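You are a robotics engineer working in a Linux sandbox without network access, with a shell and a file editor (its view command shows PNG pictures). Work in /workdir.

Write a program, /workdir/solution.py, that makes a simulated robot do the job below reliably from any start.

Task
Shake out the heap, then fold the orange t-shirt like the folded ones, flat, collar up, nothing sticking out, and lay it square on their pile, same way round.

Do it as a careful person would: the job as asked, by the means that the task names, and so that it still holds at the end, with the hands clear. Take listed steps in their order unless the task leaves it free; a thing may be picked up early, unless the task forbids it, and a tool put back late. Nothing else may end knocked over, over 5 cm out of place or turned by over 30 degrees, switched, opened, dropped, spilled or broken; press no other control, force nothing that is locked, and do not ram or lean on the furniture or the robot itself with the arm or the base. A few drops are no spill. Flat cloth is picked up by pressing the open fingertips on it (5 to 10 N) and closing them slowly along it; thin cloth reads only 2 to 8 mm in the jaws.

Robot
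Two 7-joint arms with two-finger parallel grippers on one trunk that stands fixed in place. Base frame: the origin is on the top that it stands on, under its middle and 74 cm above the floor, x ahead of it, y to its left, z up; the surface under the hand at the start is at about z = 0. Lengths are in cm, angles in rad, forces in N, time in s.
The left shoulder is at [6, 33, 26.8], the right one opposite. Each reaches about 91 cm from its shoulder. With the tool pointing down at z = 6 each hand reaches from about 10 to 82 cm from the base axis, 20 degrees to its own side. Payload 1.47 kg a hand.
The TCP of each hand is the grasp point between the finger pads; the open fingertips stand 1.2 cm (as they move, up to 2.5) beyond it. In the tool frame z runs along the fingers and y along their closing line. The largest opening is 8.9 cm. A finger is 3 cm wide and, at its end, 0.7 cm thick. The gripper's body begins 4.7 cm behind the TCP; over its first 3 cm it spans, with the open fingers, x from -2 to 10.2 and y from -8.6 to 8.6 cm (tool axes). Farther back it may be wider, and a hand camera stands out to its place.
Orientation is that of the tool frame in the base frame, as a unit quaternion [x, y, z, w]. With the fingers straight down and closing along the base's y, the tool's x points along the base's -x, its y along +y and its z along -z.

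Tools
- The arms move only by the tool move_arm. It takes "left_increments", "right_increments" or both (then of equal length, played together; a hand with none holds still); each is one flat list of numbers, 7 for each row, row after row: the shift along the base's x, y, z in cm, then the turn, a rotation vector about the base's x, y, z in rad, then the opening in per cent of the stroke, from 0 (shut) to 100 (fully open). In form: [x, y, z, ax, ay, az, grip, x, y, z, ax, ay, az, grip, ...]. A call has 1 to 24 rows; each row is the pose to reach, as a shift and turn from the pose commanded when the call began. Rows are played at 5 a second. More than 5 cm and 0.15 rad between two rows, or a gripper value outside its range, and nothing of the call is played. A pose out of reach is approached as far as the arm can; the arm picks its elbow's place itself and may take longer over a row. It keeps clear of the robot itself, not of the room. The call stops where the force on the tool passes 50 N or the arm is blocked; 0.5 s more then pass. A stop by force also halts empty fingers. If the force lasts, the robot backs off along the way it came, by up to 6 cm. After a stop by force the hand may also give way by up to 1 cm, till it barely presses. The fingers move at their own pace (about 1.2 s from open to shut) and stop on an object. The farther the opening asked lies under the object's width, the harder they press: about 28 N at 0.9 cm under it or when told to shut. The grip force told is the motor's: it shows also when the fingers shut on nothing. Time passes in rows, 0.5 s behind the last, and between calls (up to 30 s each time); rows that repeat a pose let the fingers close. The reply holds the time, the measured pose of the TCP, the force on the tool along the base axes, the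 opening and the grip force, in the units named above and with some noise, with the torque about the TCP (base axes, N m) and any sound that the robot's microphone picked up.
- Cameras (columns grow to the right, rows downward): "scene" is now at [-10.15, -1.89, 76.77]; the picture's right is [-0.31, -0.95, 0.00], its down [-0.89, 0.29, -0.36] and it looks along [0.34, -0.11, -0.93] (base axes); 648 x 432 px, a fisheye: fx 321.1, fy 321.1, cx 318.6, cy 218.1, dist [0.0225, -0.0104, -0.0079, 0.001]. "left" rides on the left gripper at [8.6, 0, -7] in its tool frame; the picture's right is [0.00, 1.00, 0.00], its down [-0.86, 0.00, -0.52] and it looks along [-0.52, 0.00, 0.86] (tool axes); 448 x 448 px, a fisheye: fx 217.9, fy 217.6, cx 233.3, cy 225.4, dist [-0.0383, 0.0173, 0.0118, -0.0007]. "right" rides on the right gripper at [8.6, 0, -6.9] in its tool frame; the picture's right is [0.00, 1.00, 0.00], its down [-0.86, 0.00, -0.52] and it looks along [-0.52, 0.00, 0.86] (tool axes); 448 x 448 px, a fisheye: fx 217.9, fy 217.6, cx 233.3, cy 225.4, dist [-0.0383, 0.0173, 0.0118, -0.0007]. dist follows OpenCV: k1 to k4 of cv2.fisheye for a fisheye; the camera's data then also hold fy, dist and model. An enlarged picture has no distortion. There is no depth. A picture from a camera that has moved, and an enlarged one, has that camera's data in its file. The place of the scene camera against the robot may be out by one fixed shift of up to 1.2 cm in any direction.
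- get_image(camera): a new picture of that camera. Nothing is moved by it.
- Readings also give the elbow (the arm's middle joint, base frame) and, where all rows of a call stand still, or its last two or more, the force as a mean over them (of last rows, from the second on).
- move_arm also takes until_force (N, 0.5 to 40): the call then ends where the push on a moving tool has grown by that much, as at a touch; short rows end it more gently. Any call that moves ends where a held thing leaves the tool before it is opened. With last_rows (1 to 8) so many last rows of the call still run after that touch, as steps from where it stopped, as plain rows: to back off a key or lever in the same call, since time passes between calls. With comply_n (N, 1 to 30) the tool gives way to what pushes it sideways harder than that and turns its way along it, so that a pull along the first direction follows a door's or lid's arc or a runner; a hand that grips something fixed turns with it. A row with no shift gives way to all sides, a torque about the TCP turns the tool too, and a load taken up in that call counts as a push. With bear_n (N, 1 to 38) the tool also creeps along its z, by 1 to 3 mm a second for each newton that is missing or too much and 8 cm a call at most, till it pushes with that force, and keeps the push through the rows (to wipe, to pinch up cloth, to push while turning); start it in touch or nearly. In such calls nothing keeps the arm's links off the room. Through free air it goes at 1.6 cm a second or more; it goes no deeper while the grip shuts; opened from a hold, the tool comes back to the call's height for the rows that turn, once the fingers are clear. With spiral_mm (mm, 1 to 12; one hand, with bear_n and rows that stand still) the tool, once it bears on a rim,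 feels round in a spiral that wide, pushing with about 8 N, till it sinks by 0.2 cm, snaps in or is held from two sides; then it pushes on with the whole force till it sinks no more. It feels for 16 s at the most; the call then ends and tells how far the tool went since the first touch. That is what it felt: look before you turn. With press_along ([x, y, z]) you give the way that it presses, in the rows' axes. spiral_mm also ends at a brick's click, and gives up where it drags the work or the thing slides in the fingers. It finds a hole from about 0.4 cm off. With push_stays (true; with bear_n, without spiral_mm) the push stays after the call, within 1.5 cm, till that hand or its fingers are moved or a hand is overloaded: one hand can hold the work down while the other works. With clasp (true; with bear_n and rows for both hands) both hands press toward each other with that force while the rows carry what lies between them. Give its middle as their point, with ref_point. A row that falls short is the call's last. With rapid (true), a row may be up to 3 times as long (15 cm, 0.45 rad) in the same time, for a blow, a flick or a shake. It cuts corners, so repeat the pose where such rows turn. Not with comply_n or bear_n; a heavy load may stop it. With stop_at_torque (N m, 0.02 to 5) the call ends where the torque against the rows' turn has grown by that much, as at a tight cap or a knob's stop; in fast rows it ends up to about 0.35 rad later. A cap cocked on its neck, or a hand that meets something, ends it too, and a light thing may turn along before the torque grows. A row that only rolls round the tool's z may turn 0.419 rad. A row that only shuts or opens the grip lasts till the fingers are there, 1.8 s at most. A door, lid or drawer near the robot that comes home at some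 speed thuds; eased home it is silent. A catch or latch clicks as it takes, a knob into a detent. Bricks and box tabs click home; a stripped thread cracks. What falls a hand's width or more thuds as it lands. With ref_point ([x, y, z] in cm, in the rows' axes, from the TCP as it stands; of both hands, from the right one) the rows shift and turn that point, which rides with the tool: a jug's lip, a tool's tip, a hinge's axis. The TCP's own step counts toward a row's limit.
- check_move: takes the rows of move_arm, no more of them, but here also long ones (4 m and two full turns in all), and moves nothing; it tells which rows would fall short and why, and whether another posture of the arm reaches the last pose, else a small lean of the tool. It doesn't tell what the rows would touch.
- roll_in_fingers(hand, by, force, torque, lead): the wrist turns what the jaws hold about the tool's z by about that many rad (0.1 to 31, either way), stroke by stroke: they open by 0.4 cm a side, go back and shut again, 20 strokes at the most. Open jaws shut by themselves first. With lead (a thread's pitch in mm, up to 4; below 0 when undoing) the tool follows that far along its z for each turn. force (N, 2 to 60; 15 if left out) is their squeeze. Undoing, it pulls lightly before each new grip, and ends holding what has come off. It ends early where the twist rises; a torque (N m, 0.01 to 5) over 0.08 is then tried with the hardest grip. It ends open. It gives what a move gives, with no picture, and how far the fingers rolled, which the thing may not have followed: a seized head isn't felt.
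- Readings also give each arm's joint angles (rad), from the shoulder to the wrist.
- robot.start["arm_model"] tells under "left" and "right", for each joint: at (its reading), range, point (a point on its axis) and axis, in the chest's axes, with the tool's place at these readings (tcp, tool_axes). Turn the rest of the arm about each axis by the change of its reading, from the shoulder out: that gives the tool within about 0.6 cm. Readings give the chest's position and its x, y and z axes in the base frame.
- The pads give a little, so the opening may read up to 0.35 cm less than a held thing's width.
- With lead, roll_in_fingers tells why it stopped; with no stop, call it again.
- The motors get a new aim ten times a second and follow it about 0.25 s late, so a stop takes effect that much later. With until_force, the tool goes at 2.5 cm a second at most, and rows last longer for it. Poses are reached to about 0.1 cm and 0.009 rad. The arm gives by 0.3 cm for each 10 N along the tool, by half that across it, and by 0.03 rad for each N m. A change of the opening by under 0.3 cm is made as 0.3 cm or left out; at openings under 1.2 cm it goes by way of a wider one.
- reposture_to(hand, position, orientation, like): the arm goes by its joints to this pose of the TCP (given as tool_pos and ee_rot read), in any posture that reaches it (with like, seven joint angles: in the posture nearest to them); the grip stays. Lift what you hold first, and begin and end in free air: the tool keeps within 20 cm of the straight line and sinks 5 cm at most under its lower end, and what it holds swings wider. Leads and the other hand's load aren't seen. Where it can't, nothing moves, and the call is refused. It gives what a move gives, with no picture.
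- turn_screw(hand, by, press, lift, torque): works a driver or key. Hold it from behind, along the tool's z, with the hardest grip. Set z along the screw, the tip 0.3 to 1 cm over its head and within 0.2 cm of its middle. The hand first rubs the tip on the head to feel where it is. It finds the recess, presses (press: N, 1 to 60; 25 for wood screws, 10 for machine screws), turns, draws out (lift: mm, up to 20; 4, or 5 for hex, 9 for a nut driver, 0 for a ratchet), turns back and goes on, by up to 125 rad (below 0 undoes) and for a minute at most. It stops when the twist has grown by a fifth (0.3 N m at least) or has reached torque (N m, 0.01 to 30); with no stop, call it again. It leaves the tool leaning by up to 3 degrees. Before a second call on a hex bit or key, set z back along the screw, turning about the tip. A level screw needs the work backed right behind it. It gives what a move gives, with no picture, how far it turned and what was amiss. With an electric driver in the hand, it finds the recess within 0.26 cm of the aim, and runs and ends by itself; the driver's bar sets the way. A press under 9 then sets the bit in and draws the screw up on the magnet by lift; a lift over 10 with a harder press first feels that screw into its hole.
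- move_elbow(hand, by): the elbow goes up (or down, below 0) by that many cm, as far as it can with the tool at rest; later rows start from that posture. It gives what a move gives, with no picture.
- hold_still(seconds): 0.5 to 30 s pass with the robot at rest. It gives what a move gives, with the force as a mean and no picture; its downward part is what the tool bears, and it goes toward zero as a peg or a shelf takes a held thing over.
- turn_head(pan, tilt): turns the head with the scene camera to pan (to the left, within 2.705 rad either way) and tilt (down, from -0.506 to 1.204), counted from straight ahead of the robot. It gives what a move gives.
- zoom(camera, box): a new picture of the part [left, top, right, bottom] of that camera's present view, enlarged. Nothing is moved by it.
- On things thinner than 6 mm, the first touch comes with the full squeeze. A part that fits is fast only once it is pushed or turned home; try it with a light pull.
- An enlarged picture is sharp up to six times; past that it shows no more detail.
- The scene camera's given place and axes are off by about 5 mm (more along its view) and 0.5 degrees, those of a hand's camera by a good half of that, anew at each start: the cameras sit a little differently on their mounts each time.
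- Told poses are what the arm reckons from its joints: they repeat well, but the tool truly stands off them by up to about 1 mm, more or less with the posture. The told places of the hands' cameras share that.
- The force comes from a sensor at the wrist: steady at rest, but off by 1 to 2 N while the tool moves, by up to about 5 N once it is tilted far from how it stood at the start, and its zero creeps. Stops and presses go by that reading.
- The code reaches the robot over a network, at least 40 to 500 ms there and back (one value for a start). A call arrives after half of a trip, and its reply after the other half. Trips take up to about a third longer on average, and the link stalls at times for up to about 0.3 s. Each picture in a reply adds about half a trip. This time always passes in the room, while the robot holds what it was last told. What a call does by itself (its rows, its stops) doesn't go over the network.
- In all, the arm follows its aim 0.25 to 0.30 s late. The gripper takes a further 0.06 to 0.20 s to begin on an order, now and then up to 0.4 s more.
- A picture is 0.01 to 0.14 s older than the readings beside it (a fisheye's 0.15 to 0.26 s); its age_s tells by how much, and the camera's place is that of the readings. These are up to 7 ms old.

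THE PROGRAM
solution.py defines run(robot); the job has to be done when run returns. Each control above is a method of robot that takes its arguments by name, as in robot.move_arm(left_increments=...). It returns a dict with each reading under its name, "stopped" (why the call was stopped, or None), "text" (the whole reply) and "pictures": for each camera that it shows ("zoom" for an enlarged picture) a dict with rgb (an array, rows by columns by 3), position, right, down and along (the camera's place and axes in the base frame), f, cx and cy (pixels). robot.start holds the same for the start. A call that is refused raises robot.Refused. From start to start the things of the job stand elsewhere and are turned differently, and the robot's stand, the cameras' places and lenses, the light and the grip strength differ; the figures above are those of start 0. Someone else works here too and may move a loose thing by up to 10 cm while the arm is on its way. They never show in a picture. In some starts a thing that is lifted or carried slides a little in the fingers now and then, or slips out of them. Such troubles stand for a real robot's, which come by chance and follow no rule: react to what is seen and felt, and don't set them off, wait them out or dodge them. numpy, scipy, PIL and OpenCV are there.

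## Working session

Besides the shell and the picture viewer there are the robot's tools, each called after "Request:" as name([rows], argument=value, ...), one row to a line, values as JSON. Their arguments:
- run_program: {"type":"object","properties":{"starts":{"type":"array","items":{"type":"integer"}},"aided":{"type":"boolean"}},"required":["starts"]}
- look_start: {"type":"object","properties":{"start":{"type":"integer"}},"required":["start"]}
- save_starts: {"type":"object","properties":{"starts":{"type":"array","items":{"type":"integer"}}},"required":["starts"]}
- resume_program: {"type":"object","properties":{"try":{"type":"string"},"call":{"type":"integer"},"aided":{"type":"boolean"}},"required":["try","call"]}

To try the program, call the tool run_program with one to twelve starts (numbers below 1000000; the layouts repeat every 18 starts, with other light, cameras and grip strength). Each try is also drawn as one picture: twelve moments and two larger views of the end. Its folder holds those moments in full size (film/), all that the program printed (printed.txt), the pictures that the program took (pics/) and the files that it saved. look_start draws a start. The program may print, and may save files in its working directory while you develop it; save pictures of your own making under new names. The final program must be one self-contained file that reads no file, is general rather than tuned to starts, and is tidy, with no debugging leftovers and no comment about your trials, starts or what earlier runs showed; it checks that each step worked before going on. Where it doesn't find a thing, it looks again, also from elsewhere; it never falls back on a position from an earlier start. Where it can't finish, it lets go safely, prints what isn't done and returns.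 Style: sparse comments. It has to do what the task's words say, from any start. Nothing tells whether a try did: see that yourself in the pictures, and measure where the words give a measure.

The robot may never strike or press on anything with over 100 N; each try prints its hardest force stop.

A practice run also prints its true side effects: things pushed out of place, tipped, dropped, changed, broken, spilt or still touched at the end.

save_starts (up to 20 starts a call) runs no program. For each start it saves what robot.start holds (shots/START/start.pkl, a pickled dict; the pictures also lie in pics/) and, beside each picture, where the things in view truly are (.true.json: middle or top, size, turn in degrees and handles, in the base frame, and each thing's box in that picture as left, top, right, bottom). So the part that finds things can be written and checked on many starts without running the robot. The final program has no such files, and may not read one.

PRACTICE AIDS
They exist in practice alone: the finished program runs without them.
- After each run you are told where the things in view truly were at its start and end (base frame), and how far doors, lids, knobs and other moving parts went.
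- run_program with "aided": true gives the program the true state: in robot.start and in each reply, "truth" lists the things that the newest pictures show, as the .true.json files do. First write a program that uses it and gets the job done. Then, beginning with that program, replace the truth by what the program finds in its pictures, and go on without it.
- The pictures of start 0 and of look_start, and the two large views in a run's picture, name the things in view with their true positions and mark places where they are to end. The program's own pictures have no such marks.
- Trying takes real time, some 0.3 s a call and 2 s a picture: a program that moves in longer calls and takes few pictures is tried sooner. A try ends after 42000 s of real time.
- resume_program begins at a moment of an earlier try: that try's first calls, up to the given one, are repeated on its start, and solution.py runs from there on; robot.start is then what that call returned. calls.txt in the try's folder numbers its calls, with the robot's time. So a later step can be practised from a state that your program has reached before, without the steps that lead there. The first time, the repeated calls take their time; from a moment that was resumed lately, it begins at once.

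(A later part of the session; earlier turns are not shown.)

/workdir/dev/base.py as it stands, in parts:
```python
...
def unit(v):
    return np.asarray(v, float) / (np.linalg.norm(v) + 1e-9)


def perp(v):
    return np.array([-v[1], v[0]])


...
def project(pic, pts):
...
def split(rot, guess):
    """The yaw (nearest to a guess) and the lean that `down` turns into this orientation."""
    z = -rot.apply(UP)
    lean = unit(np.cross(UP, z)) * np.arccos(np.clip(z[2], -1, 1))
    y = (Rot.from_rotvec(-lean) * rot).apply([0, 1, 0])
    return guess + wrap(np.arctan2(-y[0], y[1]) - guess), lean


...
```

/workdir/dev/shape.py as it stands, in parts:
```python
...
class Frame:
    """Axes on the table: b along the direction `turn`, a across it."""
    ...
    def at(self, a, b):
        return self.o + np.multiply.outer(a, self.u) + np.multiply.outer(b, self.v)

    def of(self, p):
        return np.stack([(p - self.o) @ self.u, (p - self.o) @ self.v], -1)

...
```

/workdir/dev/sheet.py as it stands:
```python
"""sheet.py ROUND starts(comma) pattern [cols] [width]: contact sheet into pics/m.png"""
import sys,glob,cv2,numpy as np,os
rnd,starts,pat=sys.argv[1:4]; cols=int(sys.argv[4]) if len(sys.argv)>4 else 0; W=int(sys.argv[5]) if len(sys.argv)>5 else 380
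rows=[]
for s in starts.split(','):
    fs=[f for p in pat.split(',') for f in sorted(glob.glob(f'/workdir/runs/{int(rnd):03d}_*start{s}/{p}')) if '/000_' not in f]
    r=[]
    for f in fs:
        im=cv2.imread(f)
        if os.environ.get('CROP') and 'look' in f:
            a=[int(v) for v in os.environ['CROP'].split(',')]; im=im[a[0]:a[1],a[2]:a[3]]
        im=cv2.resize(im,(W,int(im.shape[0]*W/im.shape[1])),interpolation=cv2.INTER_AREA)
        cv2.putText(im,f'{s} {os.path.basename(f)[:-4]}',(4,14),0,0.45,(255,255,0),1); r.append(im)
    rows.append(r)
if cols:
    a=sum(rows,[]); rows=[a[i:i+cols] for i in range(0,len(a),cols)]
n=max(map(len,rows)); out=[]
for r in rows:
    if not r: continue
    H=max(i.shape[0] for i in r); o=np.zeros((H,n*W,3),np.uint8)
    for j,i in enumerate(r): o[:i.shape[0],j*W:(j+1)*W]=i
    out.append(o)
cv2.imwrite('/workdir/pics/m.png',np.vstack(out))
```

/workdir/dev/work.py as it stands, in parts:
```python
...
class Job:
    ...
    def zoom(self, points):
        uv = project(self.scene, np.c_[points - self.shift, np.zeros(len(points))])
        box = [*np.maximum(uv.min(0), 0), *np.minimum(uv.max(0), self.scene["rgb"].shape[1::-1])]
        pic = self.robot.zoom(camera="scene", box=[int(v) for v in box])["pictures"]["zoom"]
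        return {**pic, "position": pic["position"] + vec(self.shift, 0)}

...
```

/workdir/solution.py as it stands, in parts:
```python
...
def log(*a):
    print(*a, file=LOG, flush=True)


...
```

```bash
cd /workdir; CROP=0,380,100,560 python3 dev/sheet.py 11 54,70,56,57,59 'look*.png' 0 250; for s in 54 70 56 57 59; do echo "-- $s"; grep -E "^(packet|match|RETRY|Trace|register|pile)" runs/011_start$s/log.txt | cut -c1-150; done
```

```text
-- 54
pile [45.16704481 37.83282231] 74.95316152412866 [20.42879366 21.25415728] 3.9221871049873833 shift [-0.46702194 -0.16270798] table 67.00761523046094 
match () [58.52258095 -3.63648907] 3.15 miss 0.02 0.2 over 0.0 short 23.28
register [-0.8  0. ] 0.91 {'left': (array([-0.6,  0. ]), 0.97), 'right': (array([-1.2,  0. ]), 0.98)}
match (1,) [58.59115321  0.72637916] 3.15 miss 0.0 0.33 over 0.0 short 51.4
register [-0.6  0.2] 0.96 {'left': (array([-0.6,  0.2]), 0.96), 'right': (array([-0.6,  0.2]), 0.96)}
RETRY the fingers missed the cloth
match (1, -1) [58.91410972 -0.57437142] 3.16 miss 0.31 2.26 over 360.36 short 17.16
match (1,) [58.95065943 -0.42661399] 3.16 miss 0.0 0.31 over 0.0 short 50.4
register [-0.6  0.2] 0.93 {'left': (array([-0.6,  0. ]), 0.94), 'right': (array([-0.8,  0. ]), 0.93)}
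RETRY the fingers missed the cloth
match (1, -1) [59.56139326 -2.02248274] 3.14 miss 0.31 2.3 over 365.12 short 16.48
match (1,) [59.58249381 -1.76022238] 3.15 miss 0.0 0.29 over 0.0 short 46.08
register [-0.8  0.2] 0.9 {'left': (array([-0.8,  0.2]), 0.92), 'right': (array([-1. ,  0.2]), 0.88)}
match (1, -1) [60.33554738 -2.82596975] 3.13 miss 0.0 0.29 over 0.0 short 26.44
register [-0.4  0.2] 0.95 {'left': (array([-0.6,  0.2]), 0.97), 'right': (array([-0.6,  0.4]), 0.97)}
packet [47.47261816 -1.45957564] 3.12 [23.64656135 21.89400478] 3.4 1.3 [1.50640484 5.39630829]
match (1, -1) [74.13466083 -6.15252193] 3.03 miss 0.45 2.74 over 41.84 short 359.88
match (1,) [75.09499815  9.34745461] 3.44 miss 0.38 2.43 over 0.0 short 612.24
register [-1.  0.] 0.62 {'left': (array([-1.8, -0.4]), 0.48), 'right': (array([-1.,  0.]), 0.9)}
RETRY the shirt is not where it was seen
match () [41.65680067 34.05060234] 5.2 miss 0.35 4.77 over 1.36 short 780.6
register [-1.  0.] 0.61 {'left': (array([-1.8, -0.2]), 0.47), 'right': (array([-1.,  0.]), 0.9)}
-- 70
pile [42.27283554 42.23754352] 88.30074060948999 [20.44438324 21.29477927] 3.706147124180936 shift [-1.01772354  0.78349467] table 61.25717548762891 7
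match () [56.48243582 -4.39748595] 2.98 miss 0.02 0.2 over 0.0 short 18.84
register [0.6 0.2] 0.78 {'left': (array([-0.2,  0.8]), 0.97), 'right': (array([0.8, 0. ]), 0.92)}
match (-1,) [56.94341027 -7.34048109] 2.98 miss 0.0 0.24 over 0.0 short 25.96
register [0. 0.] 0.96 {'left': (array([0., 0.]), 0.98), 'right': (array([ 0. , -0.2]), 0.96)}
match (-1, 1) [57.55422188 -7.7752016 ] 3.01 miss 0.0 0.19 over 0.0 short 12.56
register [ 0.4 -0.2] 0.89 {'left': (array([ 0.2, -0.6]), 0.95), 'right': (array([ 0.4, -0.2]), 0.95)}
packet [43.98203247 -6.86119297] 3.0 [20.73042903 23.95006907] 1.3 0.2 [0.23422299 3.28176906]
register [-0.2  0.2] 0.8 {'right': (array([-0.2,  0.2]), 0.8)}
packet [43.59473631 -4.71595858] -0.34 [20.47436911 22.53552496] 1.8 0.4 [-0.22576821  6.68573918]
register [ 0.4 -0.4] 0.92 {'left': (array([ 0. , -0.4]), 0.95), 'right': (array([ 0.4, -0.4]), 0.97)}
-- 56
pile [43.47500328 40.35716555] 73.49361486449305 [20.58077611 21.24609088] 3.8842506567879638 shift [-0.81417287 -0.64479926] table 67.27995949204893 
match () [64.33389676 -4.06371789] 3.11 miss 0.0 0.14 over 0.0 short 7.08
register [-0.8  0.2] 0.93 {'left': (array([-0.4,  0.2]), 0.97), 'right': (array([-0.8,  0.2]), 0.95)}
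match (1,) [64.97984264 -1.3605193 ] 3.1 miss 0.0 0.31 over 0.0 short 48.16
register [-1.4  0.2] 0.88 {'left': (array([-1.4,  0.4]), 0.96), 'right': (array([-0.8,  0.4]), 0.96)}
match (1, -1) [66.02346846 -2.05868608] 3.11 miss 0.0 0.31 over 0.0 short 35.84
register [-0.2  0.2] 0.96 {'left': (array([-0.4,  0.2]), 0.95), 'right': (array([-0.2,  0.2]), 0.97)}
packet [53.32441443 -2.17775477] 3.11 [21.45709658 24.56211187] 0.9 0.8 [0.85837939 3.74840535]
register [-0.8 -0.2] 0.85 {'right': (array([-1. , -0.2]), 0.85)}
packet [43.33710919 -6.85842752] -0.58 [21.28110967 22.30425968] 2.2 0.5 [0.3017033  6.28444681]
register [-1.  0.] 0.92 {'left': (array([-1. , -0.2]), 0.95), 'right': (array([-0.8,  0.4]), 0.93)}
-- 57
pile [46.11968347 39.06882766] 77.2429584859242 [20.44090917 21.20670843] 3.610695730885384 shift [-1.72880552 -0.37109074] table 66.38283669299425 66
match () [63.13854958 -3.22823427] 3.13 miss 0.0 0.12 over 0.0 short 6.12
register [-0.4  0.6] 0.88 {'left': (array([-0.2,  0.4]), 0.95), 'right': (array([-0.4,  1. ]), 0.96)}
match (1,) [63.95886321  0.33049764] 3.14 miss 0.02 0.34 over 0.0 short 39.08
register [0.  0.8] 0.93 {'left': (array([0. , 0.8]), 0.97), 'right': (array([0.4, 1.2]), 0.97)}
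RETRY the fingers missed the cloth
match (1, -1) [64.87167427 -0.58143963] 3.15 miss 0.31 2.35 over 385.52 short 9.4
match (1,) [64.79438743 -0.5878537 ] 3.15 miss 0.0 0.16 over 0.0 short 23.92
register [0. 1.] 0.88 {'left': (array([-0.4,  0.8]), 0.93), 'right': (array([0.2, 1.2]), 0.93)}
match (1, -1) [65.62879188 -2.70167416] 3.1 miss 0.02 0.23 over 0.0 short 33.28
register [0.6 0.6] 0.92 {'left': (array([0.4, 0.6]), 0.95), 'right': (array([0.6, 0.8]), 0.95)}
packet [52.29627355 -1.56439982] -3.16 [21.2238001  24.00575761] 1.0 0.5 [-0.226093  3.519102]
register [0.  0.8] 0.85 {'right': (array([0. , 0.8]), 0.85)}
packet [ 41.71769475 -10.64670506] -0.16 [21.13926824 23.06772726] 1.8 0.8 [-0.66014152  6.78147772]
register [0.2 0.6] 0.96 {'left': (array([0.2, 0.6]), 0.96), 'right': (array([0.2, 1. ]), 0.96)}
-- 59
pile [46.95318088 40.09832286] 90.48884424021668 [20.58619508 21.20105151] 3.4867250447255866 shift [-0.66011503 -0.44691915] table 66.70281860431943 
match () [61.56864178 -2.70681937] 3.15 miss 0.0 0.18 over 0.0 short 4.32
register [-0.6  0.6] 0.89 {'left': (array([0. , 0.4]), 0.95), 'right': (array([-0.6,  0.4]), 0.95)}
match (1,) [61.87569503 -0.46360952] 3.15 miss 0.0 0.33 over 0.0 short 44.8
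register [-0.4  0.8] 0.95 {'left': (array([-0.4,  0.8]), 0.98), 'right': (array([-0.2,  1. ]), 0.95)}
match (1, -1) [62.7513299  -1.87773829] 3.16 miss 0.0 0.39 over 0.0 short 47.8
register [0.4 0.8] 0.89 {'left': (array([0.2, 0.4]), 0.96), 'right': (array([0.2, 1.2]), 0.97)}
match (1, -1) [76.80291622 -2.23072573] 3.15 miss 0.3 2.23 over 0.0 short 284.72
match (1,) [77.43744901 -1.50524699] 3.17 miss 0.37 2.76 over 0.0 short 628.28
register [-0.8  1. ] 0.89 {'left': (array([-0.8,  0.8]), 0.87), 'right': (array([-0.8,  1. ]), 0.93)}
match () [ 43.53824676 -20.58035366] 0.96 miss 0.36 4.11 over 0.0 short 1022.8
register [-0.8  0. ] 0.91 {'right': (array([-0.8,  0. ]), 0.91)}
```

View /workdir/pics/m.png

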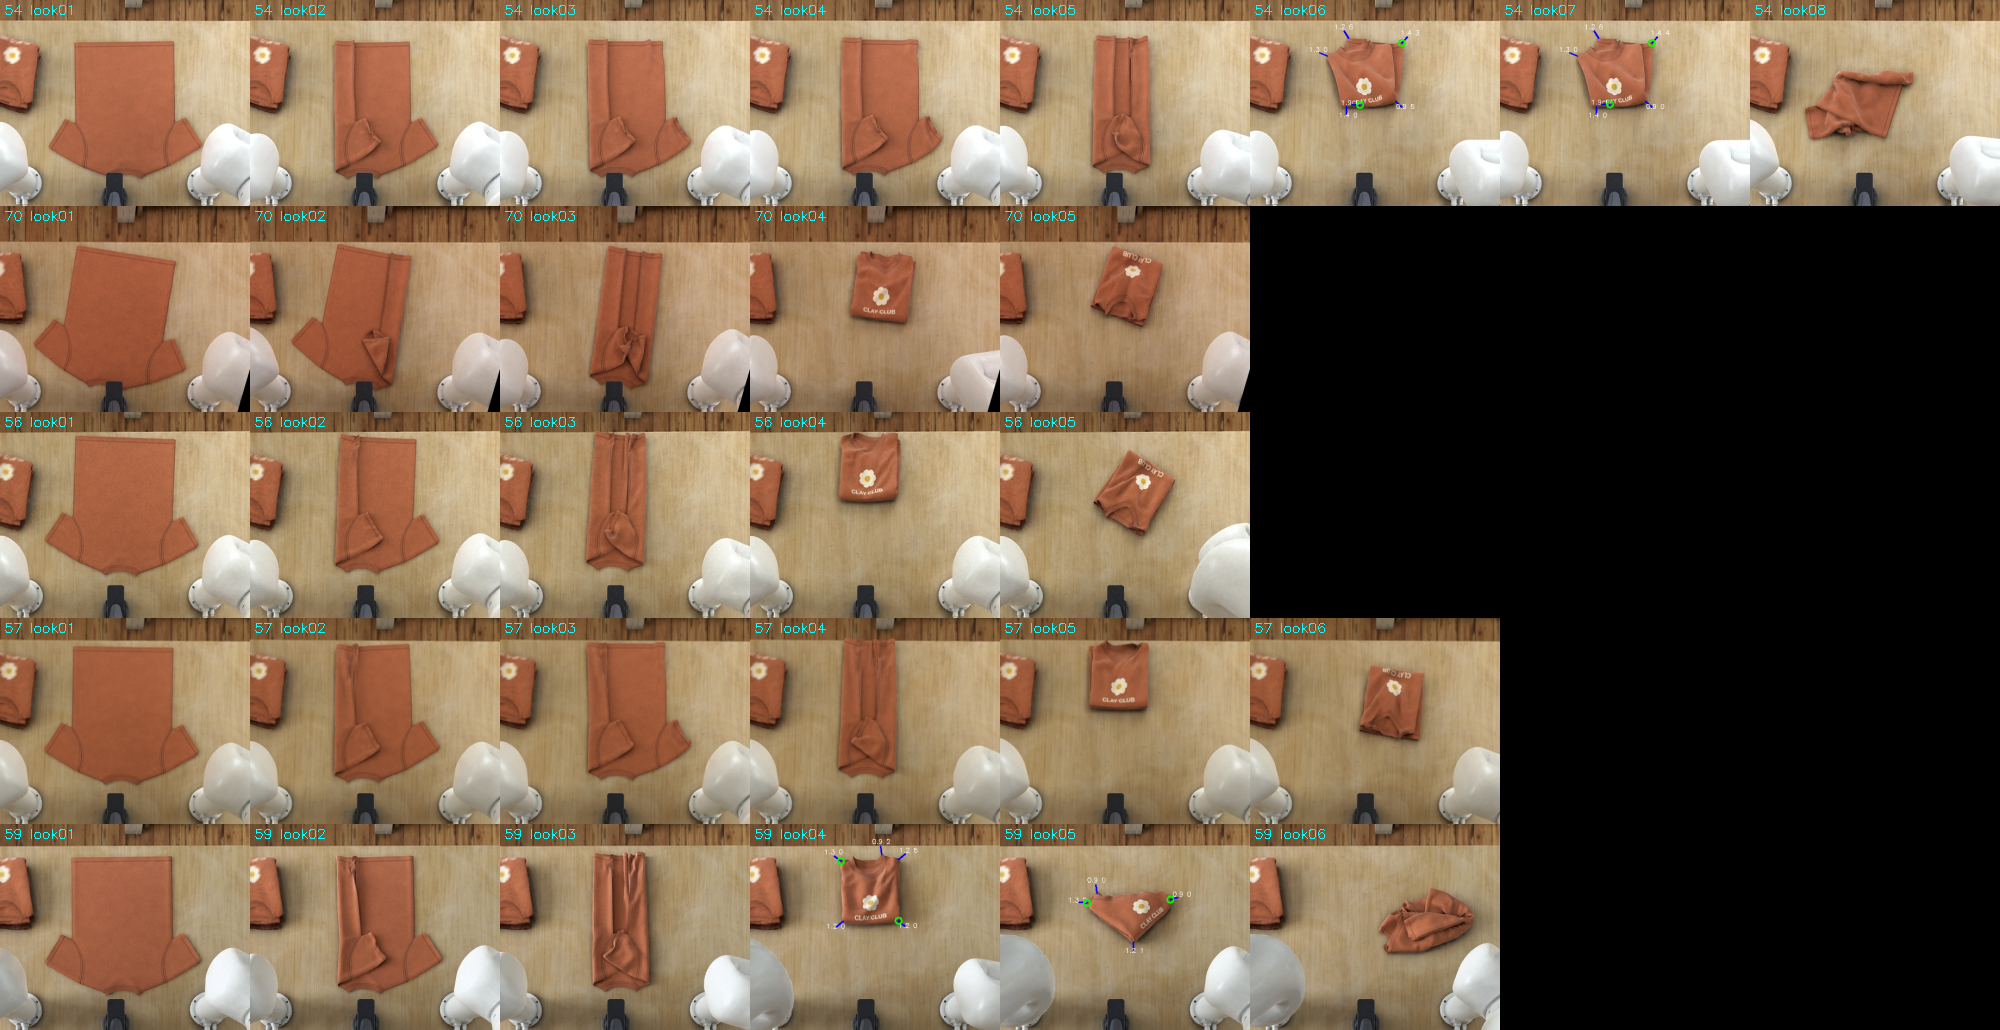

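```bash
cd /workdir; ls runs/011_start70/pics | grep png | tail -12; cat > dev/last.py <<'E'
"""last.py ROUND starts n [width]: the last n pictures of each try"""
import sys,glob,cv2,numpy as np,os
rnd,starts,n=sys.argv[1:4]; W=int(sys.argv[4]) if len(sys.argv)>4 else 280
rows=[]
for s in starts.split(','):
    fs=sorted(glob.glob(f'/workdir/runs/{int(rnd):03d}_*start{s}/pics/*.png'))[-int(n):]
    r=[]
    for f in fs:
        im=cv2.resize(cv2.imread(f),(W,W),interpolation=cv2.INTER_AREA); cv2.putText(im,f'{s} {os.path.basename(f)[:-4]}',(4,14),0,0.45,(255,255,0),1); r.append(im)
    rows.append(np.hstack(r))
cv2.imwrite('/workdir/pics/m.png',np.vstack(rows))
E
python3 dev/last.py 11 70,56,57 8 250; for s in 70 56 57; do grep ^end runs/011_start$s/log.txt | cut -c1-420; done
```

```text
062_right.png
066_zoom.png
068_left.png
069_right.png
074_left.png
076_zoom.png
079_zoom.png
081_left.png
082_right.png
087_zoom.png
088_zoom.png
091_left.png
end [{'name': 'orange t-shirt', 'centre': [44.7, 42.3, 5.4], 'corners': [[33.0, 32.6, 4.5], [55.4, 32.2, 5.0], [55.4, 52.5, 6.1], [33.4, 52.8, 5.1]], 'top_z': 7.5, 'own_corners': [[32.9, 39.5, 5.8], [33.1, 45.5, 5.3], [44.7, 45.7, 5.9], [45.3, 35.4, 5.0]], 'lies_open': 0.27, 'neck': [32.7, 41.5, 5.1]}, {'name': 'folded orange t-shirt', 'centre': [42.9, 41.7, 3.1], 'size': [21.5, 24.4, 2.1], 'yaw': 91.0, 'tilt': 0, 'f
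end [{'name': 'orange t-shirt', 'centre': [46.0, 39.1, 5.4], 'corners': [[54.5, 26.8, 5.5], [58.4, 46.7, 5.5], [37.8, 52.6, 4.6], [32.5, 32.2, 5.8]], 'top_z': 8.0, 'own_corners': [[34.6, 38.3, 5.4], [36.9, 46.4, 5.2], [44.1, 40.6, 4.6], [48.1, 40.6, 6.2]], 'lies_open': 0.29, 'neck': [33.9, 41.5, 4.3]}, {'name': 'folded orange t-shirt', 'centre': [43.9, 39.9, 3.1], 'size': [21.5, 24.4, 2.1], 'yaw': 76.0, 'tilt': 0, 'f
end [{'name': 'orange t-shirt', 'centre': [48.7, 38.6, 5.3], 'corners': [[56.7, 26.3, 6.8], [60.9, 45.9, 5.3], [39.7, 51.1, 4.9], [34.9, 29.9, 4.7]], 'top_z': 8.3, 'own_corners': [[36.3, 36.2, 5.1], [38.3, 44.9, 5.4], [49.0, 44.8, 5.1], [50.0, 42.0, 6.2]], 'lies_open': 0.29, 'neck': [36.9, 42.0, 5.0]}, {'name': 'folded orange t-shirt', 'centre': [46.4, 38.9, 3.1], 'size': [21.5, 24.4, 2.1], 'yaw': 80.0, 'tilt': 0, 'f
```

View /workdir/pics/m.png

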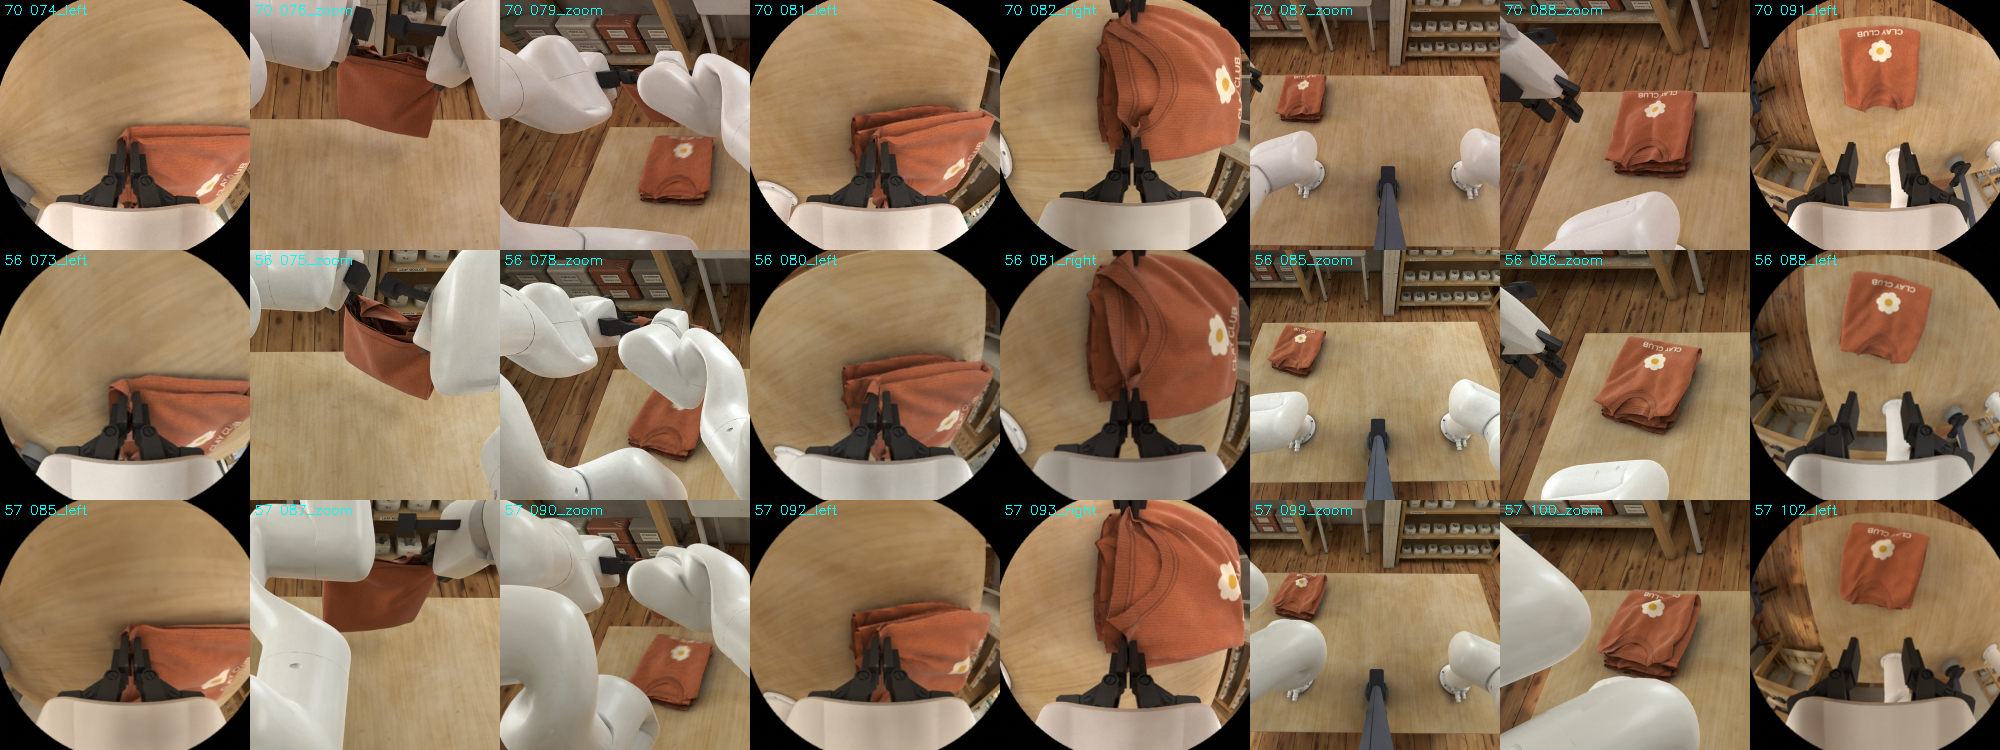

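```bash
cd /workdir; cat > dev/fin.py <<'E'
"""fin.py ROUND starts: last hand picture over the pile (top view) with the pile's true box, and the scene zoom"""
import sys,json,glob,cv2,numpy as np,ast
sys.path.insert(0,'/workdir'); import solution as S
def load(f):
    p=json.load(open(f[:-4]+'.json')); p['rgb']=cv2.imread(f)[...,::-1].copy(); return p
cells=[]; W=int(sys.argv[3]) if len(sys.argv)>3 else 480
for s in sys.argv[2].split(','):
    d=glob.glob(f'/workdir/runs/{int(sys.argv[1]):03d}_*start{s}')[0]
    th=json.load(open(f'/workdir/shots/{int(s)%18}/pics/000_scene.true.json'))['things']
    F=S.Frame(th[1]['centre'][:2],np.radians(th[1]['yaw']-90))
    p=load(sorted(glob.glob(d+'/pics/*left.png'))[-1])
    a,b=np.meshgrid(np.linspace(-16,16,W),np.linspace(16,-16,W))
    uv=S.project(p,np.dstack([F.at(a,b),np.full(a.shape,5.4)])).astype(np.float32)
    im=cv2.remap(p['rgb'],uv[...,0],uv[...,1],cv2.INTER_CUBIC)[...,::-1].copy()
    px=lambda ab:np.int32((np.array(ab)*[1,-1]+16)*W/32)
    for m,c in ((0,(0,255,0)),(2.5,(255,0,0)),(-2.5,(255,0,0))): cv2.rectangle(im,px((-10.75-m,-12.2-m)),px((10.75+m,12.2+m)),c,1)
    try: e=[l for l in open(d+'/log.txt') if l.startswith('end [')]
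    except OSError: e=[]
    if e:
        t=ast.literal_eval(e[-1][4:])[0]; q=F.of(np.array(t['corners'])[:,:2])
        for v in q: cv2.circle(im,px(v),3,(0,255,255),-1)
        print(s,'centre',F.of(np.array(t['centre'][:2])).round(1),'corners',q.round(1).tolist(),'neck',F.of(np.array(t['neck'][:2])).round(1),'top',t['top_z'])
    cv2.putText(im,s,(4,14),0,0.5,(255,255,0),1)
    z=cv2.imread(sorted(glob.glob(d+'/pics/*zoom.png'))[-1]); z=cv2.resize(z[120:560,120:560],(W,W))
    cells.append(np.vstack([im,z]))
n=min(len(cells),2000//W); cells+=[cells[0]*0]*(-len(cells)%n)
cv2.imwrite('/workdir/pics/m.png',np.vstack([np.hstack(cells[i:i+n]) for i in range(0,len(cells),n)]))
E
python3 dev/fin.py 11 70,56,57 560
```

```text
70 centre [-0.6  1.8] corners [[8.9, -10.1], [9.7, 12.3], [-10.6, 12.7], [-11.3, -9.3]] neck [  0.  -10.2] top 7.5
56 centre [0.3 2.2] corners [[10.1, 13.5], [-10.1, 12.4], [-10.8, -9.0], [10.2, -9.2]] neck [  0.9 -10.1] top 8.0
57 centre [-0.1  2.2] corners [[10.6, 12.2], [-9.4, 13.0], [-10.8, -8.8], [10.9, -9.9]] neck [ -1.4 -10. ] top 8.3
```

View /workdir/pics/m.png

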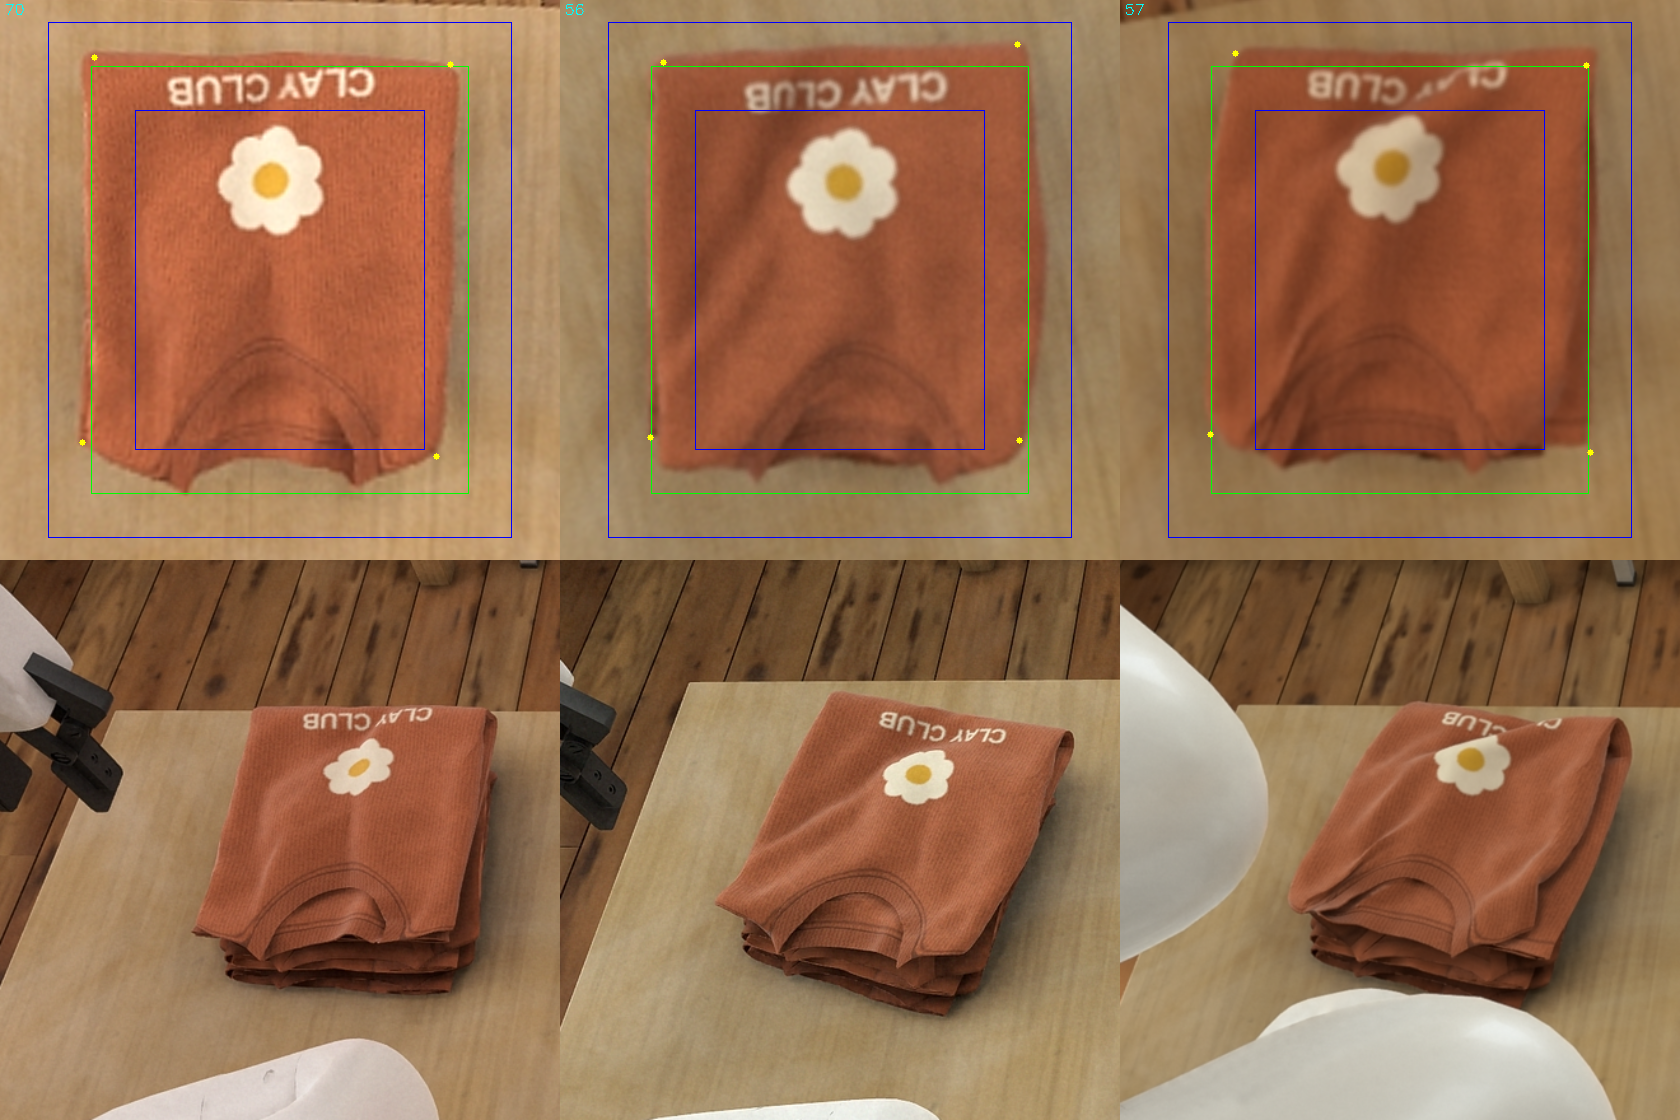

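```bash
cd /workdir; grep -B3 "missed" runs/011_start54/log.txt runs/011_start57/log.txt | grep -E "pinch" | sed 's/runs.011_//' | cut -c1-260; echo; awk '/match \(1, -1\) \[60.3/,/^packet/' runs/011_start54/log.txt | cut -c1-250; ls runs/011_start54/pics | grep png | tr '\n' ' '
```

```text
start54/log.txt-#25 pinch:move_arm t=35.0 (+2.3, real 46/1096) | l [53.9, -17.1, 2.9] F[0, 0, 0] o4.48 g0 j3=0.4 | r [25.2, -23.8, 2.8] F[0, 0, 0] o4.35 g0 j3=0.6 
start54/log.txt-#26 pinch:move_arm t=37.4 (+2.4, real 184/1280) | l [54.1, -17.1, 2.8] F[0, 2, 7] o0.0 g19 j3=0.4 | r [25.3, -23.6, 2.7] F[0, 2, 6] o0.19 g28 j3=0.6 
start54/log.txt-#33 pinch:move_arm t=47.5 (+1.9, real 22/1604) | l [54.3, -18.6, 3.1] F[0, 0, 1] o4.42 g0 j3=0.4 | r [25.5, -24.7, 2.8] F[0, 0, 0] o4.45 g0 j3=0.6 
start54/log.txt-#34 pinch:move_arm t=53.7 (+6.2, real 519/2123) | l [54.5, -18.6, 2.8] F[0, 1, 7] o0.0 g22 j3=0.4 | r [25.8, -24.6, 2.7] F[1, 2, 7] o0.32 g5 j3=0.6 
start57/log.txt-#26 pinch:move_arm t=44.4 (+2.8, real 84/1170) | l [59.3, -16.8, 3.2] F[0, 0, 0] o4.49 g0 j3=0.6 | r [31.1, -23.1, 2.7] F[0, 0, 0] o4.39 g0 j3=0.8 
start57/log.txt-#27 pinch:move_arm t=50.7 (+6.3, real 461/1631) | l [59.8, -16.8, 2.8] F[0, 1, 8] o0.0 g18 j3=0.6 | r [31.3, -23.0, 2.7] F[0, 0, 5] o0.36 g8 j3=0.8 

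match (1, -1) [60.33554738 -2.82596975] 3.13 miss 0.0 0.29 over 0.0 short 26.44
#48 pinch:move_arm t=75.8 (+2.2, real 11/3051) | l [12.4, 5.6, 14.5] F[0, 0, 0] o5.73 g0 j3=1.1 | r [12.3, -10.7, 14.4] F[0, 0, 0] o5.82 g0 j3=1.0 
#49 hand_picture:get_image t=75.8 (+0.0, real 3/3054) 
#50 hand_picture:get_image t=75.8 (+0.0, real 3/3057) 
register [-0.4  0.2] 0.95 {'left': (array([-0.6,  0.2]), 0.97), 'right': (array([-0.6,  0.4]), 0.97)}
#51 pinch:move_arm t=79.5 (+3.7, real 66/3123) | l [11.8, 5.6, 2.7] F[-1, 0, 2] o5.73 g0 j3=1.3 | r [11.6, -10.0, 2.6] F[0, -1, 3] o5.82 g0 j3=0.8 
#52 pinch:move_arm t=85.7 (+6.2, real 568/3692) | l [11.8, 5.5, 2.9] F[1, 0, 7] o0.35 g8 j3=1.3 | r [11.6, -9.8, 2.8] F[2, 0, 8] o0.26 g8 j3=0.8 
#53 move:move_arm t=90.0 (+4.3, real 371/4062) | l [53.1, 5.4, 4.2] F[-1, 0, 1] o0.26 g5 j3=0.6 | r [53.0, -10.2, 4.2] F[0, 0, 0] o0.26 g8 j3=0.2 
#54 dev_snap:get_image t=90.0 (+0.0, real 7/4069) 
#55 let_go:move_arm t=92.5 (+2.5, real 189/4258) | l [57.2, 5.4, 7.2] F[0, 0, 0] o4.45 g0 j3=0.6 | r [57.0, -10.3, 7.2] F[0, 0, 0] o4.48 g0 j3=0.2 
#56 park:move_arm t=95.2 (+2.7, real 117/4375) | l [29.0, 46.0, 30.5] F[-1, 0, 0] o4.45 g0 j3=-0.2 | r [29.1, -46.0, 30.5] F[0, 0, 0] o4.48 g0 j3=-0.3 
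#57 zoom:zoom t=95.2 (+0.0, real 2/4377) 
look 6 552 {'top_z': 5.0, 'own_corners': [[57.6, -0.3, 1.8], [56.3, -7.2, 1.5], [44.4, -9.2, 0.9], [49.8, -3.0, 0.6]], 'lies_open': 0.31, 'neck': [55.4, 3.4, 1.2]}
packet [47.47261816 -1.45957564] 3.12 [23.64656135 21.89400478] 3.4 1.3 [1.50640484 5.39630829]
000_left.png 000_right.png 000_scene.png 005_scene.png 006_zoom.png 008_left.png 010_left.png 013_zoom.png 015_left.png 016_right.png 022_left.png 025_zoom.png 028_left.png 029_right.png 035_zoom.png 038_left.png 039_right.png 046_zoom.png 048_left.png 049_right.png 054_left.png 058_zoom.png 060_left.png 061_right.png 067_left.png 071_zoom.png 072_zoom.png 075_left.png 076_right.png 079_zoom.png 080_zoom.png 083_left.png 084_right.png 092_zoom.png 097_zoom.png 098_zoom.png 099_zoom.png 101_left.png 
```

```bash
cd /workdir; for s in 70 56 59; do echo -- $s; awk '/^match \((1|-1),\)/,/^look 3/' runs/011_start$s/log.txt | grep "pinch:move" | cut -c1-230; done
```

```text
-- 70
#22 pinch:move_arm t=40.9 (+3.2, real 13/981) | l [28.2, 22.5, 14.6] F[0, 0, 0] o4.35 g0 j3=0.7 | r [56.0, 11.0, 14.6] F[0, 0, 0] o4.42 g0 j3=0.7 
#25 pinch:move_arm t=45.0 (+4.1, real 78/1068) | l [28.2, 22.4, 2.7] F[0, 0, 0] o4.35 g0 j3=0.8 | r [55.8, 10.8, 2.7] F[0, 0, 1] o4.42 g0 j3=0.6 
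#26 pinch:move_arm t=51.4 (+6.4, real 510/1578) | l [28.3, 22.4, 2.8] F[-1, 0, 4] o0.35 g7 j3=0.8 | r [56.0, 10.9, 2.7] F[0, -2, 7] o0.38 g23 j3=0.6 
-- 56
#22 pinch:move_arm t=39.1 (+4.0, real 14/981) | l [59.5, -19.1, 14.3] F[0, 0, 0] o4.41 g0 j3=0.6 | r [31.0, -24.8, 14.5] F[0, 0, 0] o4.48 g0 j3=0.6 
#25 pinch:move_arm t=41.8 (+2.7, real 36/1024) | l [58.0, -18.8, 3.2] F[1, 0, 1] o4.41 g0 j3=0.5 | r [30.2, -24.4, 2.7] F[0, 0, 0] o4.48 g0 j3=0.8 
#26 pinch:move_arm t=44.2 (+2.4, real 228/1252) | l [58.4, -18.8, 3.0] F[1, 1, 6] o0.25 g28 j3=0.5 | r [30.4, -24.3, 2.7] F[1, 2, 7] o0.21 g27 j3=0.8 
-- 59
#22 pinch:move_arm t=35.9 (+2.9, real 11/824) | l [57.5, -18.5, 14.5] F[0, 0, 0] o4.4 g0 j3=0.6 | r [28.9, -25.2, 14.5] F[0, 0, 0] o4.45 g0 j3=0.6 
#25 pinch:move_arm t=38.4 (+2.5, real 27/858) | l [57.0, -17.8, 3.0] F[0, 0, 0] o4.4 g0 j3=0.5 | r [28.8, -24.2, 2.8] F[0, 0, 0] o4.45 g0 j3=0.7 
#26 pinch:move_arm t=40.7 (+2.3, real 217/1075) | l [57.3, -17.8, 2.8] F[0, 1, 7] o0.2 g27 j3=0.5 | r [29.0, -24.1, 2.7] F[0, 2, 7] o0.25 g28 j3=0.7 
#43 pinch:move_arm t=77.0 (+4.1, real 12/3088) | l [59.4, 7.6, 14.4] F[0, 0, 0] o4.72 g0 j3=2.2 | r [39.1, -11.7, 14.5] F[0, 0, 0] o4.8 g0 j3=0.7 
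#46 pinch:move_arm t=79.3 (+2.3, real 71/3166) | l [58.8, 8.3, 3.0] F[-1, 0, 6] o4.75 g1 j3=2.3 | r [38.5, -10.6, 3.0] F[2, 0, 6] o4.88 g1 j3=0.6 
#47 pinch:move_arm t=82.0 (+2.7, real 380/3545) | l [58.8, 8.1, 3.1] F[-1, -3, 6] o0.28 g28 j3=2.3 | r [38.7, -10.4, 3.3] F[4, 4, 7] o0.68 g19 j3=0.7 
#57 pinch:move_arm t=101.6 (+2.5, real 6/4967) | l [29.0, 46.0, 30.4] F[0, 0, 0] o4.4 g0 j3=0.4 | r [32.1, -7.2, 14.4] F[0, 0, 0] o5.35 g0 j3=0.6 
#59 pinch:move_arm t=103.5 (+1.9, real 37/5006) | l [29.0, 46.0, 30.4] F[0, 0, 0] o4.4 g0 j3=0.4 | r [31.7, -6.9, 3.2] F[4, -2, 12] o5.55 g4 j3=0.7 
#60 pinch:move_arm t=106.8 (+3.3, real 215/5221) | l [29.0, 46.0, 30.4] F[0, 0, 0] o4.4 g0 j3=0.4 | r [31.5, -6.8, 3.6] F[1, 0, 8] o0.6 g17 j3=0.7 
```

```bash
cd /workdir; cat > dev/pinches.py <<'E'
"""pinches.py ROUND starts: finger placement of each pinch on the hand's picture"""
import sys,json,glob,cv2,re,numpy as np
sys.path.insert(0,'/workdir'); import solution as S
def load(f):
    p=json.load(open(f[:-4]+'.json')); p['rgb']=cv2.imread(f)[...,::-1].copy(); return p
cells=[];W=int(sys.argv[3]) if len(sys.argv)>3 else 160
for s in sys.argv[2].split(','):
    d=glob.glob(f'/workdir/runs/{int(sys.argv[1]):03d}_*start{s}')[0]
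    L=[l for l in open(d+'/log.txt') if l[0]=='#']
    pics={h:[f for f in sorted(glob.glob(d+f'/pics/*_{h}.png')) if '/000_' not in f] for h in S.HANDS}
    allp=sorted(f for h in S.HANDS for f in pics[h]); k=0; pend=[]
    st=lambda l,h:(lambda m:(np.array(eval(m[1])),np.array(eval(m[2])),float(m[3]),float(m[4])))(re.search(r'\| '+h[0]+r' (\[.*?\]) F(\[.*?\]) o([-\d.]+) g([-\d]+)',l))
    for i,l in enumerate(L):
        if ':get_image' in l and 'begin' not in l:
            f=allp[k];k+=1
            if 'hand_picture' in l: pend.append(f)
        elif 'pinch:move' in l and pend and i+1<len(L) and 'pinch:move' in L[i+1] and 'hand_picture' in L[i-1]:
            dur=re.search(r'\(\+([\d.]+)',L[i+1])[1]; dur0=re.search(r'\(\+([\d.]+)',l)[1]; txt=f'{s} {L[i+1].split()[0]} down {dur0} close {dur}'
            for f in pend:
                h='left' if 'left' in f else 'right'; p=load(f)
                y=np.array(p['right']); z=-0.516*np.array(p['down'])+0.857*np.array(p['along']); x=np.cross(y,z)
                p0,f0,o0,_=st(l,h); p1,f1,o1,g1=st(L[i+1],h); tip=p1+2.5*z
                u=S.unit(y[:2]); v=S.perp(u)
                a,b=np.meshgrid(np.linspace(-7,7,W),np.linspace(7,-7,W))
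                uv=S.project(p,np.dstack([tip[:2]+a[...,None]*u+b[...,None]*v,np.full(a.shape,0.3)])).astype(np.float32)
                im=cv2.remap(p['rgb'],uv[...,0],uv[...,1],cv2.INTER_CUBIC)[...,::-1].copy()
                px=lambda ab:np.int32((np.array(ab)*[1,-1]+7)*W/14)
                for sg in (1,-1): cv2.rectangle(im,px((sg*o0/2,-1.5)),px((sg*(o0/2+.7),1.5)),(0,255,0) if o1>0.1 else (0,0,255),1)
                cv2.putText(im,f'{s}{L[i+1].split()[0]}{h[0]} o{o1}',(2,12),0,0.4,(255,255,0),1); cv2.putText(im,f'g{g1:.0f} t{dur} L{np.arccos(-z[2]):.2f}',(2,W-5),0,0.4,(255,255,0),1)
                cells.append(im); txt+=f' | {h[0]} F0 {f0[2]} dz {p1[2]-p0[2]:.1f} F1 {f1[2]} o{o1} g{g1:.0f} lean {np.arccos(-z[2]):.2f} roll {y[2]:.3f}'
            print(txt); pend=[]
        elif ':move_arm' in l or 'zoom' in l: pend=[]
n=2000//W; cells+=[cells[0]*0]*(-len(cells)%n)
cv2.imwrite('/workdir/pics/m.png',np.vstack([np.hstack(cells[i:i+n]) for i in range(0,len(cells),n)]))
E
python3 dev/pinches.py 11 54,70,56,57,59,63
```

```text
54 #16 down 2.4 close 2.7 | l F0 0 dz -0.2 F1 8 o0.32 g28 lean 0.05 roll -0.000 | r F0 0 dz 0.0 F1 6 o0.35 g28 lean 0.04 roll 0.002
54 #26 down 2.3 close 2.4 | l F0 0 dz -0.1 F1 7 o0.0 g19 lean 0.10 roll -0.009 | r F0 0 dz -0.1 F1 6 o0.19 g28 lean 0.06 roll 0.006
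54 #34 down 1.9 close 6.2 | l F0 1 dz -0.3 F1 7 o0.0 g22 lean 0.13 roll -0.006 | r F0 0 dz -0.1 F1 7 o0.32 g5 lean 0.04 roll 0.003
54 #42 down 2.0 close 2.2 | l F0 0 dz 0.0 F1 6 o0.29 g28 lean 0.19 roll 0.000 | r F0 0 dz -0.2 F1 6 o0.29 g28 lean 0.05 roll 0.005
54 #52 down 3.7 close 6.2 | l F0 2 dz 0.2 F1 7 o0.35 g8 lean nan roll -0.005 | r F0 3 dz 0.2 F1 8 o0.26 g8 lean nan roll 0.008
54 #70 down 2.0 close 6.2 | l F0 7 dz 0.2 F1 7 o0.38 g8 lean nan roll 0.001 | r F0 2 dz 0.1 F1 6 o0.35 g28 lean nan roll -0.003
70 #16 down 3.7 close 2.6 | l F0 0 dz -0.3 F1 7 o0.35 g23 lean 0.10 roll 0.000 | r F0 0 dz -0.2 F1 6 o0.16 g20 lean 0.30 roll 0.004
70 #26 down 4.1 close 6.4 | l F0 0 dz 0.1 F1 4 o0.35 g7 lean nan roll -0.000 | r F0 1 dz 0.0 F1 7 o0.38 g23 lean nan roll -0.002
70 #36 down 4.9 close 3.8 | l F0 4 dz 0.4 F1 6 o0.38 g22 lean nan roll -0.003 | r F0 2 dz 0.3 F1 8 o0.48 g23 lean nan roll -0.001
70 #45 down 2.3 close 3.7 | r F0 5 dz 0.1 F1 6 o0.45 g23 lean nan roll -0.005
70 #56 down 3.0 close 6.5 | l F0 6 dz 0.4 F1 7 o0.51 g22 lean nan roll -0.003 | r F0 5 dz 0.2 F1 7 o0.51 g5 lean 0.30 roll 0.002
56 #16 down 2.8 close 3.2 | l F0 0 dz -0.1 F1 5 o0.32 g28 lean nan roll -0.001 | r F0 0 dz -0.2 F1 8 o0.25 g28 lean 0.25 roll -0.002
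56 #26 down 2.7 close 2.4 | l F0 1 dz -0.2 F1 6 o0.25 g28 lean 0.35 roll -0.003 | r F0 0 dz 0.0 F1 7 o0.21 g27 lean nan roll 0.001
56 #36 down 4.3 close 6.5 | l F0 3 dz 0.3 F1 7 o0.47 g28 lean nan roll 0.005 | r F0 1 dz 0.3 F1 6 o0.47 g8 lean nan roll 0.000
56 #45 down 2.2 close 2.6 | r F0 3 dz 0.2 F1 7 o0.4 g28 lean nan roll 0.004
56 #56 down 3.2 close 2.6 | l F0 6 dz 0.3 F1 8 o0.47 g28 lean nan roll 0.001 | r F0 5 dz 0.3 F1 7 o0.32 g28 lean 0.30 roll -0.003
57 #16 down 2.3 close 6.2 | l F0 0 dz -0.1 F1 8 o0.36 g7 lean nan roll -0.003 | r F0 0 dz -0.2 F1 6 o0.2 g22 lean 0.19 roll -0.000
57 #27 down 2.8 close 6.3 | l F0 0 dz -0.4 F1 8 o0.0 g18 lean 0.29 roll -0.004 | r F0 0 dz 0.0 F1 5 o0.36 g8 lean nan roll 0.002
57 #35 down 2.2 close 2.3 | l F0 0 dz -0.2 F1 7 o0.23 g22 lean 0.34 roll -0.007 | r F0 0 dz -0.1 F1 5 o0.33 g21 lean nan roll -0.001
57 #45 down 3.8 close 6.3 | l F0 2 dz 0.3 F1 7 o0.43 g7 lean nan roll -0.001 | r F0 2 dz 0.3 F1 7 o0.63 g11 lean nan roll -0.004
57 #54 down 1.8 close 2.4 | r F0 4 dz 0.1 F1 7 o0.4 g22 lean nan roll 0.001
57 #65 down 2.3 close 2.5 | l F0 7 dz 0.4 F1 8 o0.49 g22 lean nan roll 0.004 | r F0 3 dz 0.2 F1 7 o0.26 g22 lean 0.29 roll 0.000
59 #16 down 2.8 close 2.3 | l F0 0 dz -0.1 F1 8 o0.33 g28 lean nan roll -0.004 | r F0 0 dz -0.1 F1 7 o0.25 g28 lean 0.20 roll 0.002
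59 #26 down 2.5 close 2.3 | l F0 0 dz -0.2 F1 7 o0.2 g27 lean 0.25 roll -0.005 | r F0 0 dz -0.1 F1 7 o0.25 g28 lean nan roll -0.006
59 #36 down 3.0 close 6.3 | l F0 2 dz 0.1 F1 8 o0.4 g6 lean nan roll -0.001 | r F0 3 dz 0.1 F1 6 o0.68 g8 lean nan roll -0.002
59 #47 down 2.3 close 2.7 | l F0 6 dz 0.1 F1 6 o0.28 g28 lean nan roll -0.003 | r F0 6 dz 0.3 F1 7 o0.68 g19 lean nan roll -0.005
59 #60 down 1.9 close 3.3 | r F0 12 dz 0.4 F1 8 o0.6 g17 lean nan roll 0.002
63 #17 down 2.1 close 2.2 | l F0 0 dz -0.1 F1 6 o0.23 g28 lean nan roll -0.001 | r F0 0 dz -0.3 F1 6 o0.36 g28 lean nan roll 0.004
63 #31 down 2.2 close 6.3 | l F0 1 dz 0.0 F1 7 o0.53 g5 lean nan roll -0.008 | r F0 0 dz -0.1 F1 4 o0.36 g28 lean nan roll 0.006
63 #45 down 2.2 close 3.2 | l F0 1 dz 0.1 F1 6 o0.23 g28 lean nan roll -0.009 | r F0 0 dz -0.1 F1 6 o0.4 g28 lean 0.31 roll 0.005
63 #58 down 2.2 close 2.2 | l F0 0 dz -0.2 F1 7 o0.23 g28 lean 0.20 roll -0.006 | r F0 0 dz -0.1 F1 7 o0.36 g28 lean nan roll 0.003
63 #68 down 2.2 close 2.2 | l F0 2 dz 0.0 F1 7 o0.4 g28 lean nan roll 0.000 | r F0 0 dz -0.2 F1 7 o0.21 g28 lean 0.20 roll -0.001
63 #78 down 2.4 close 6.3 | l F0 2 dz 0.3 F1 7 o0.0 g22 lean nan roll -0.006 | r F0 0 dz 0.1 F1 7 o0.32 g7 lean nan roll 0.008/workdir/dev/pinches.py:29: RuntimeWarning: invalid value encountered in arccos
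  cv2.putText(im,f'{s}{L[i+1].split()[0]}{h[0]} o{o1}',(2,12),0,0.4,(255,255,0),1); cv2.putText(im,f'g{g1:.0f} t{dur} L{np.arccos(-z[2]):.2f}',(2,W-5),0,0.4,(255,255,0),1)
/workdir/dev/pinches.py:30: RuntimeWarning: invalid value encountered in arccos
  cells.append(im); txt+=f' | {h[0]} F0 {f0[2]} dz {p1[2]-p0[2]:.1f} F1 {f1[2]} o{o1} g{g1:.0f} lean {np.arccos(-z[2]):.2f} roll {y[2]:.3f}'
```

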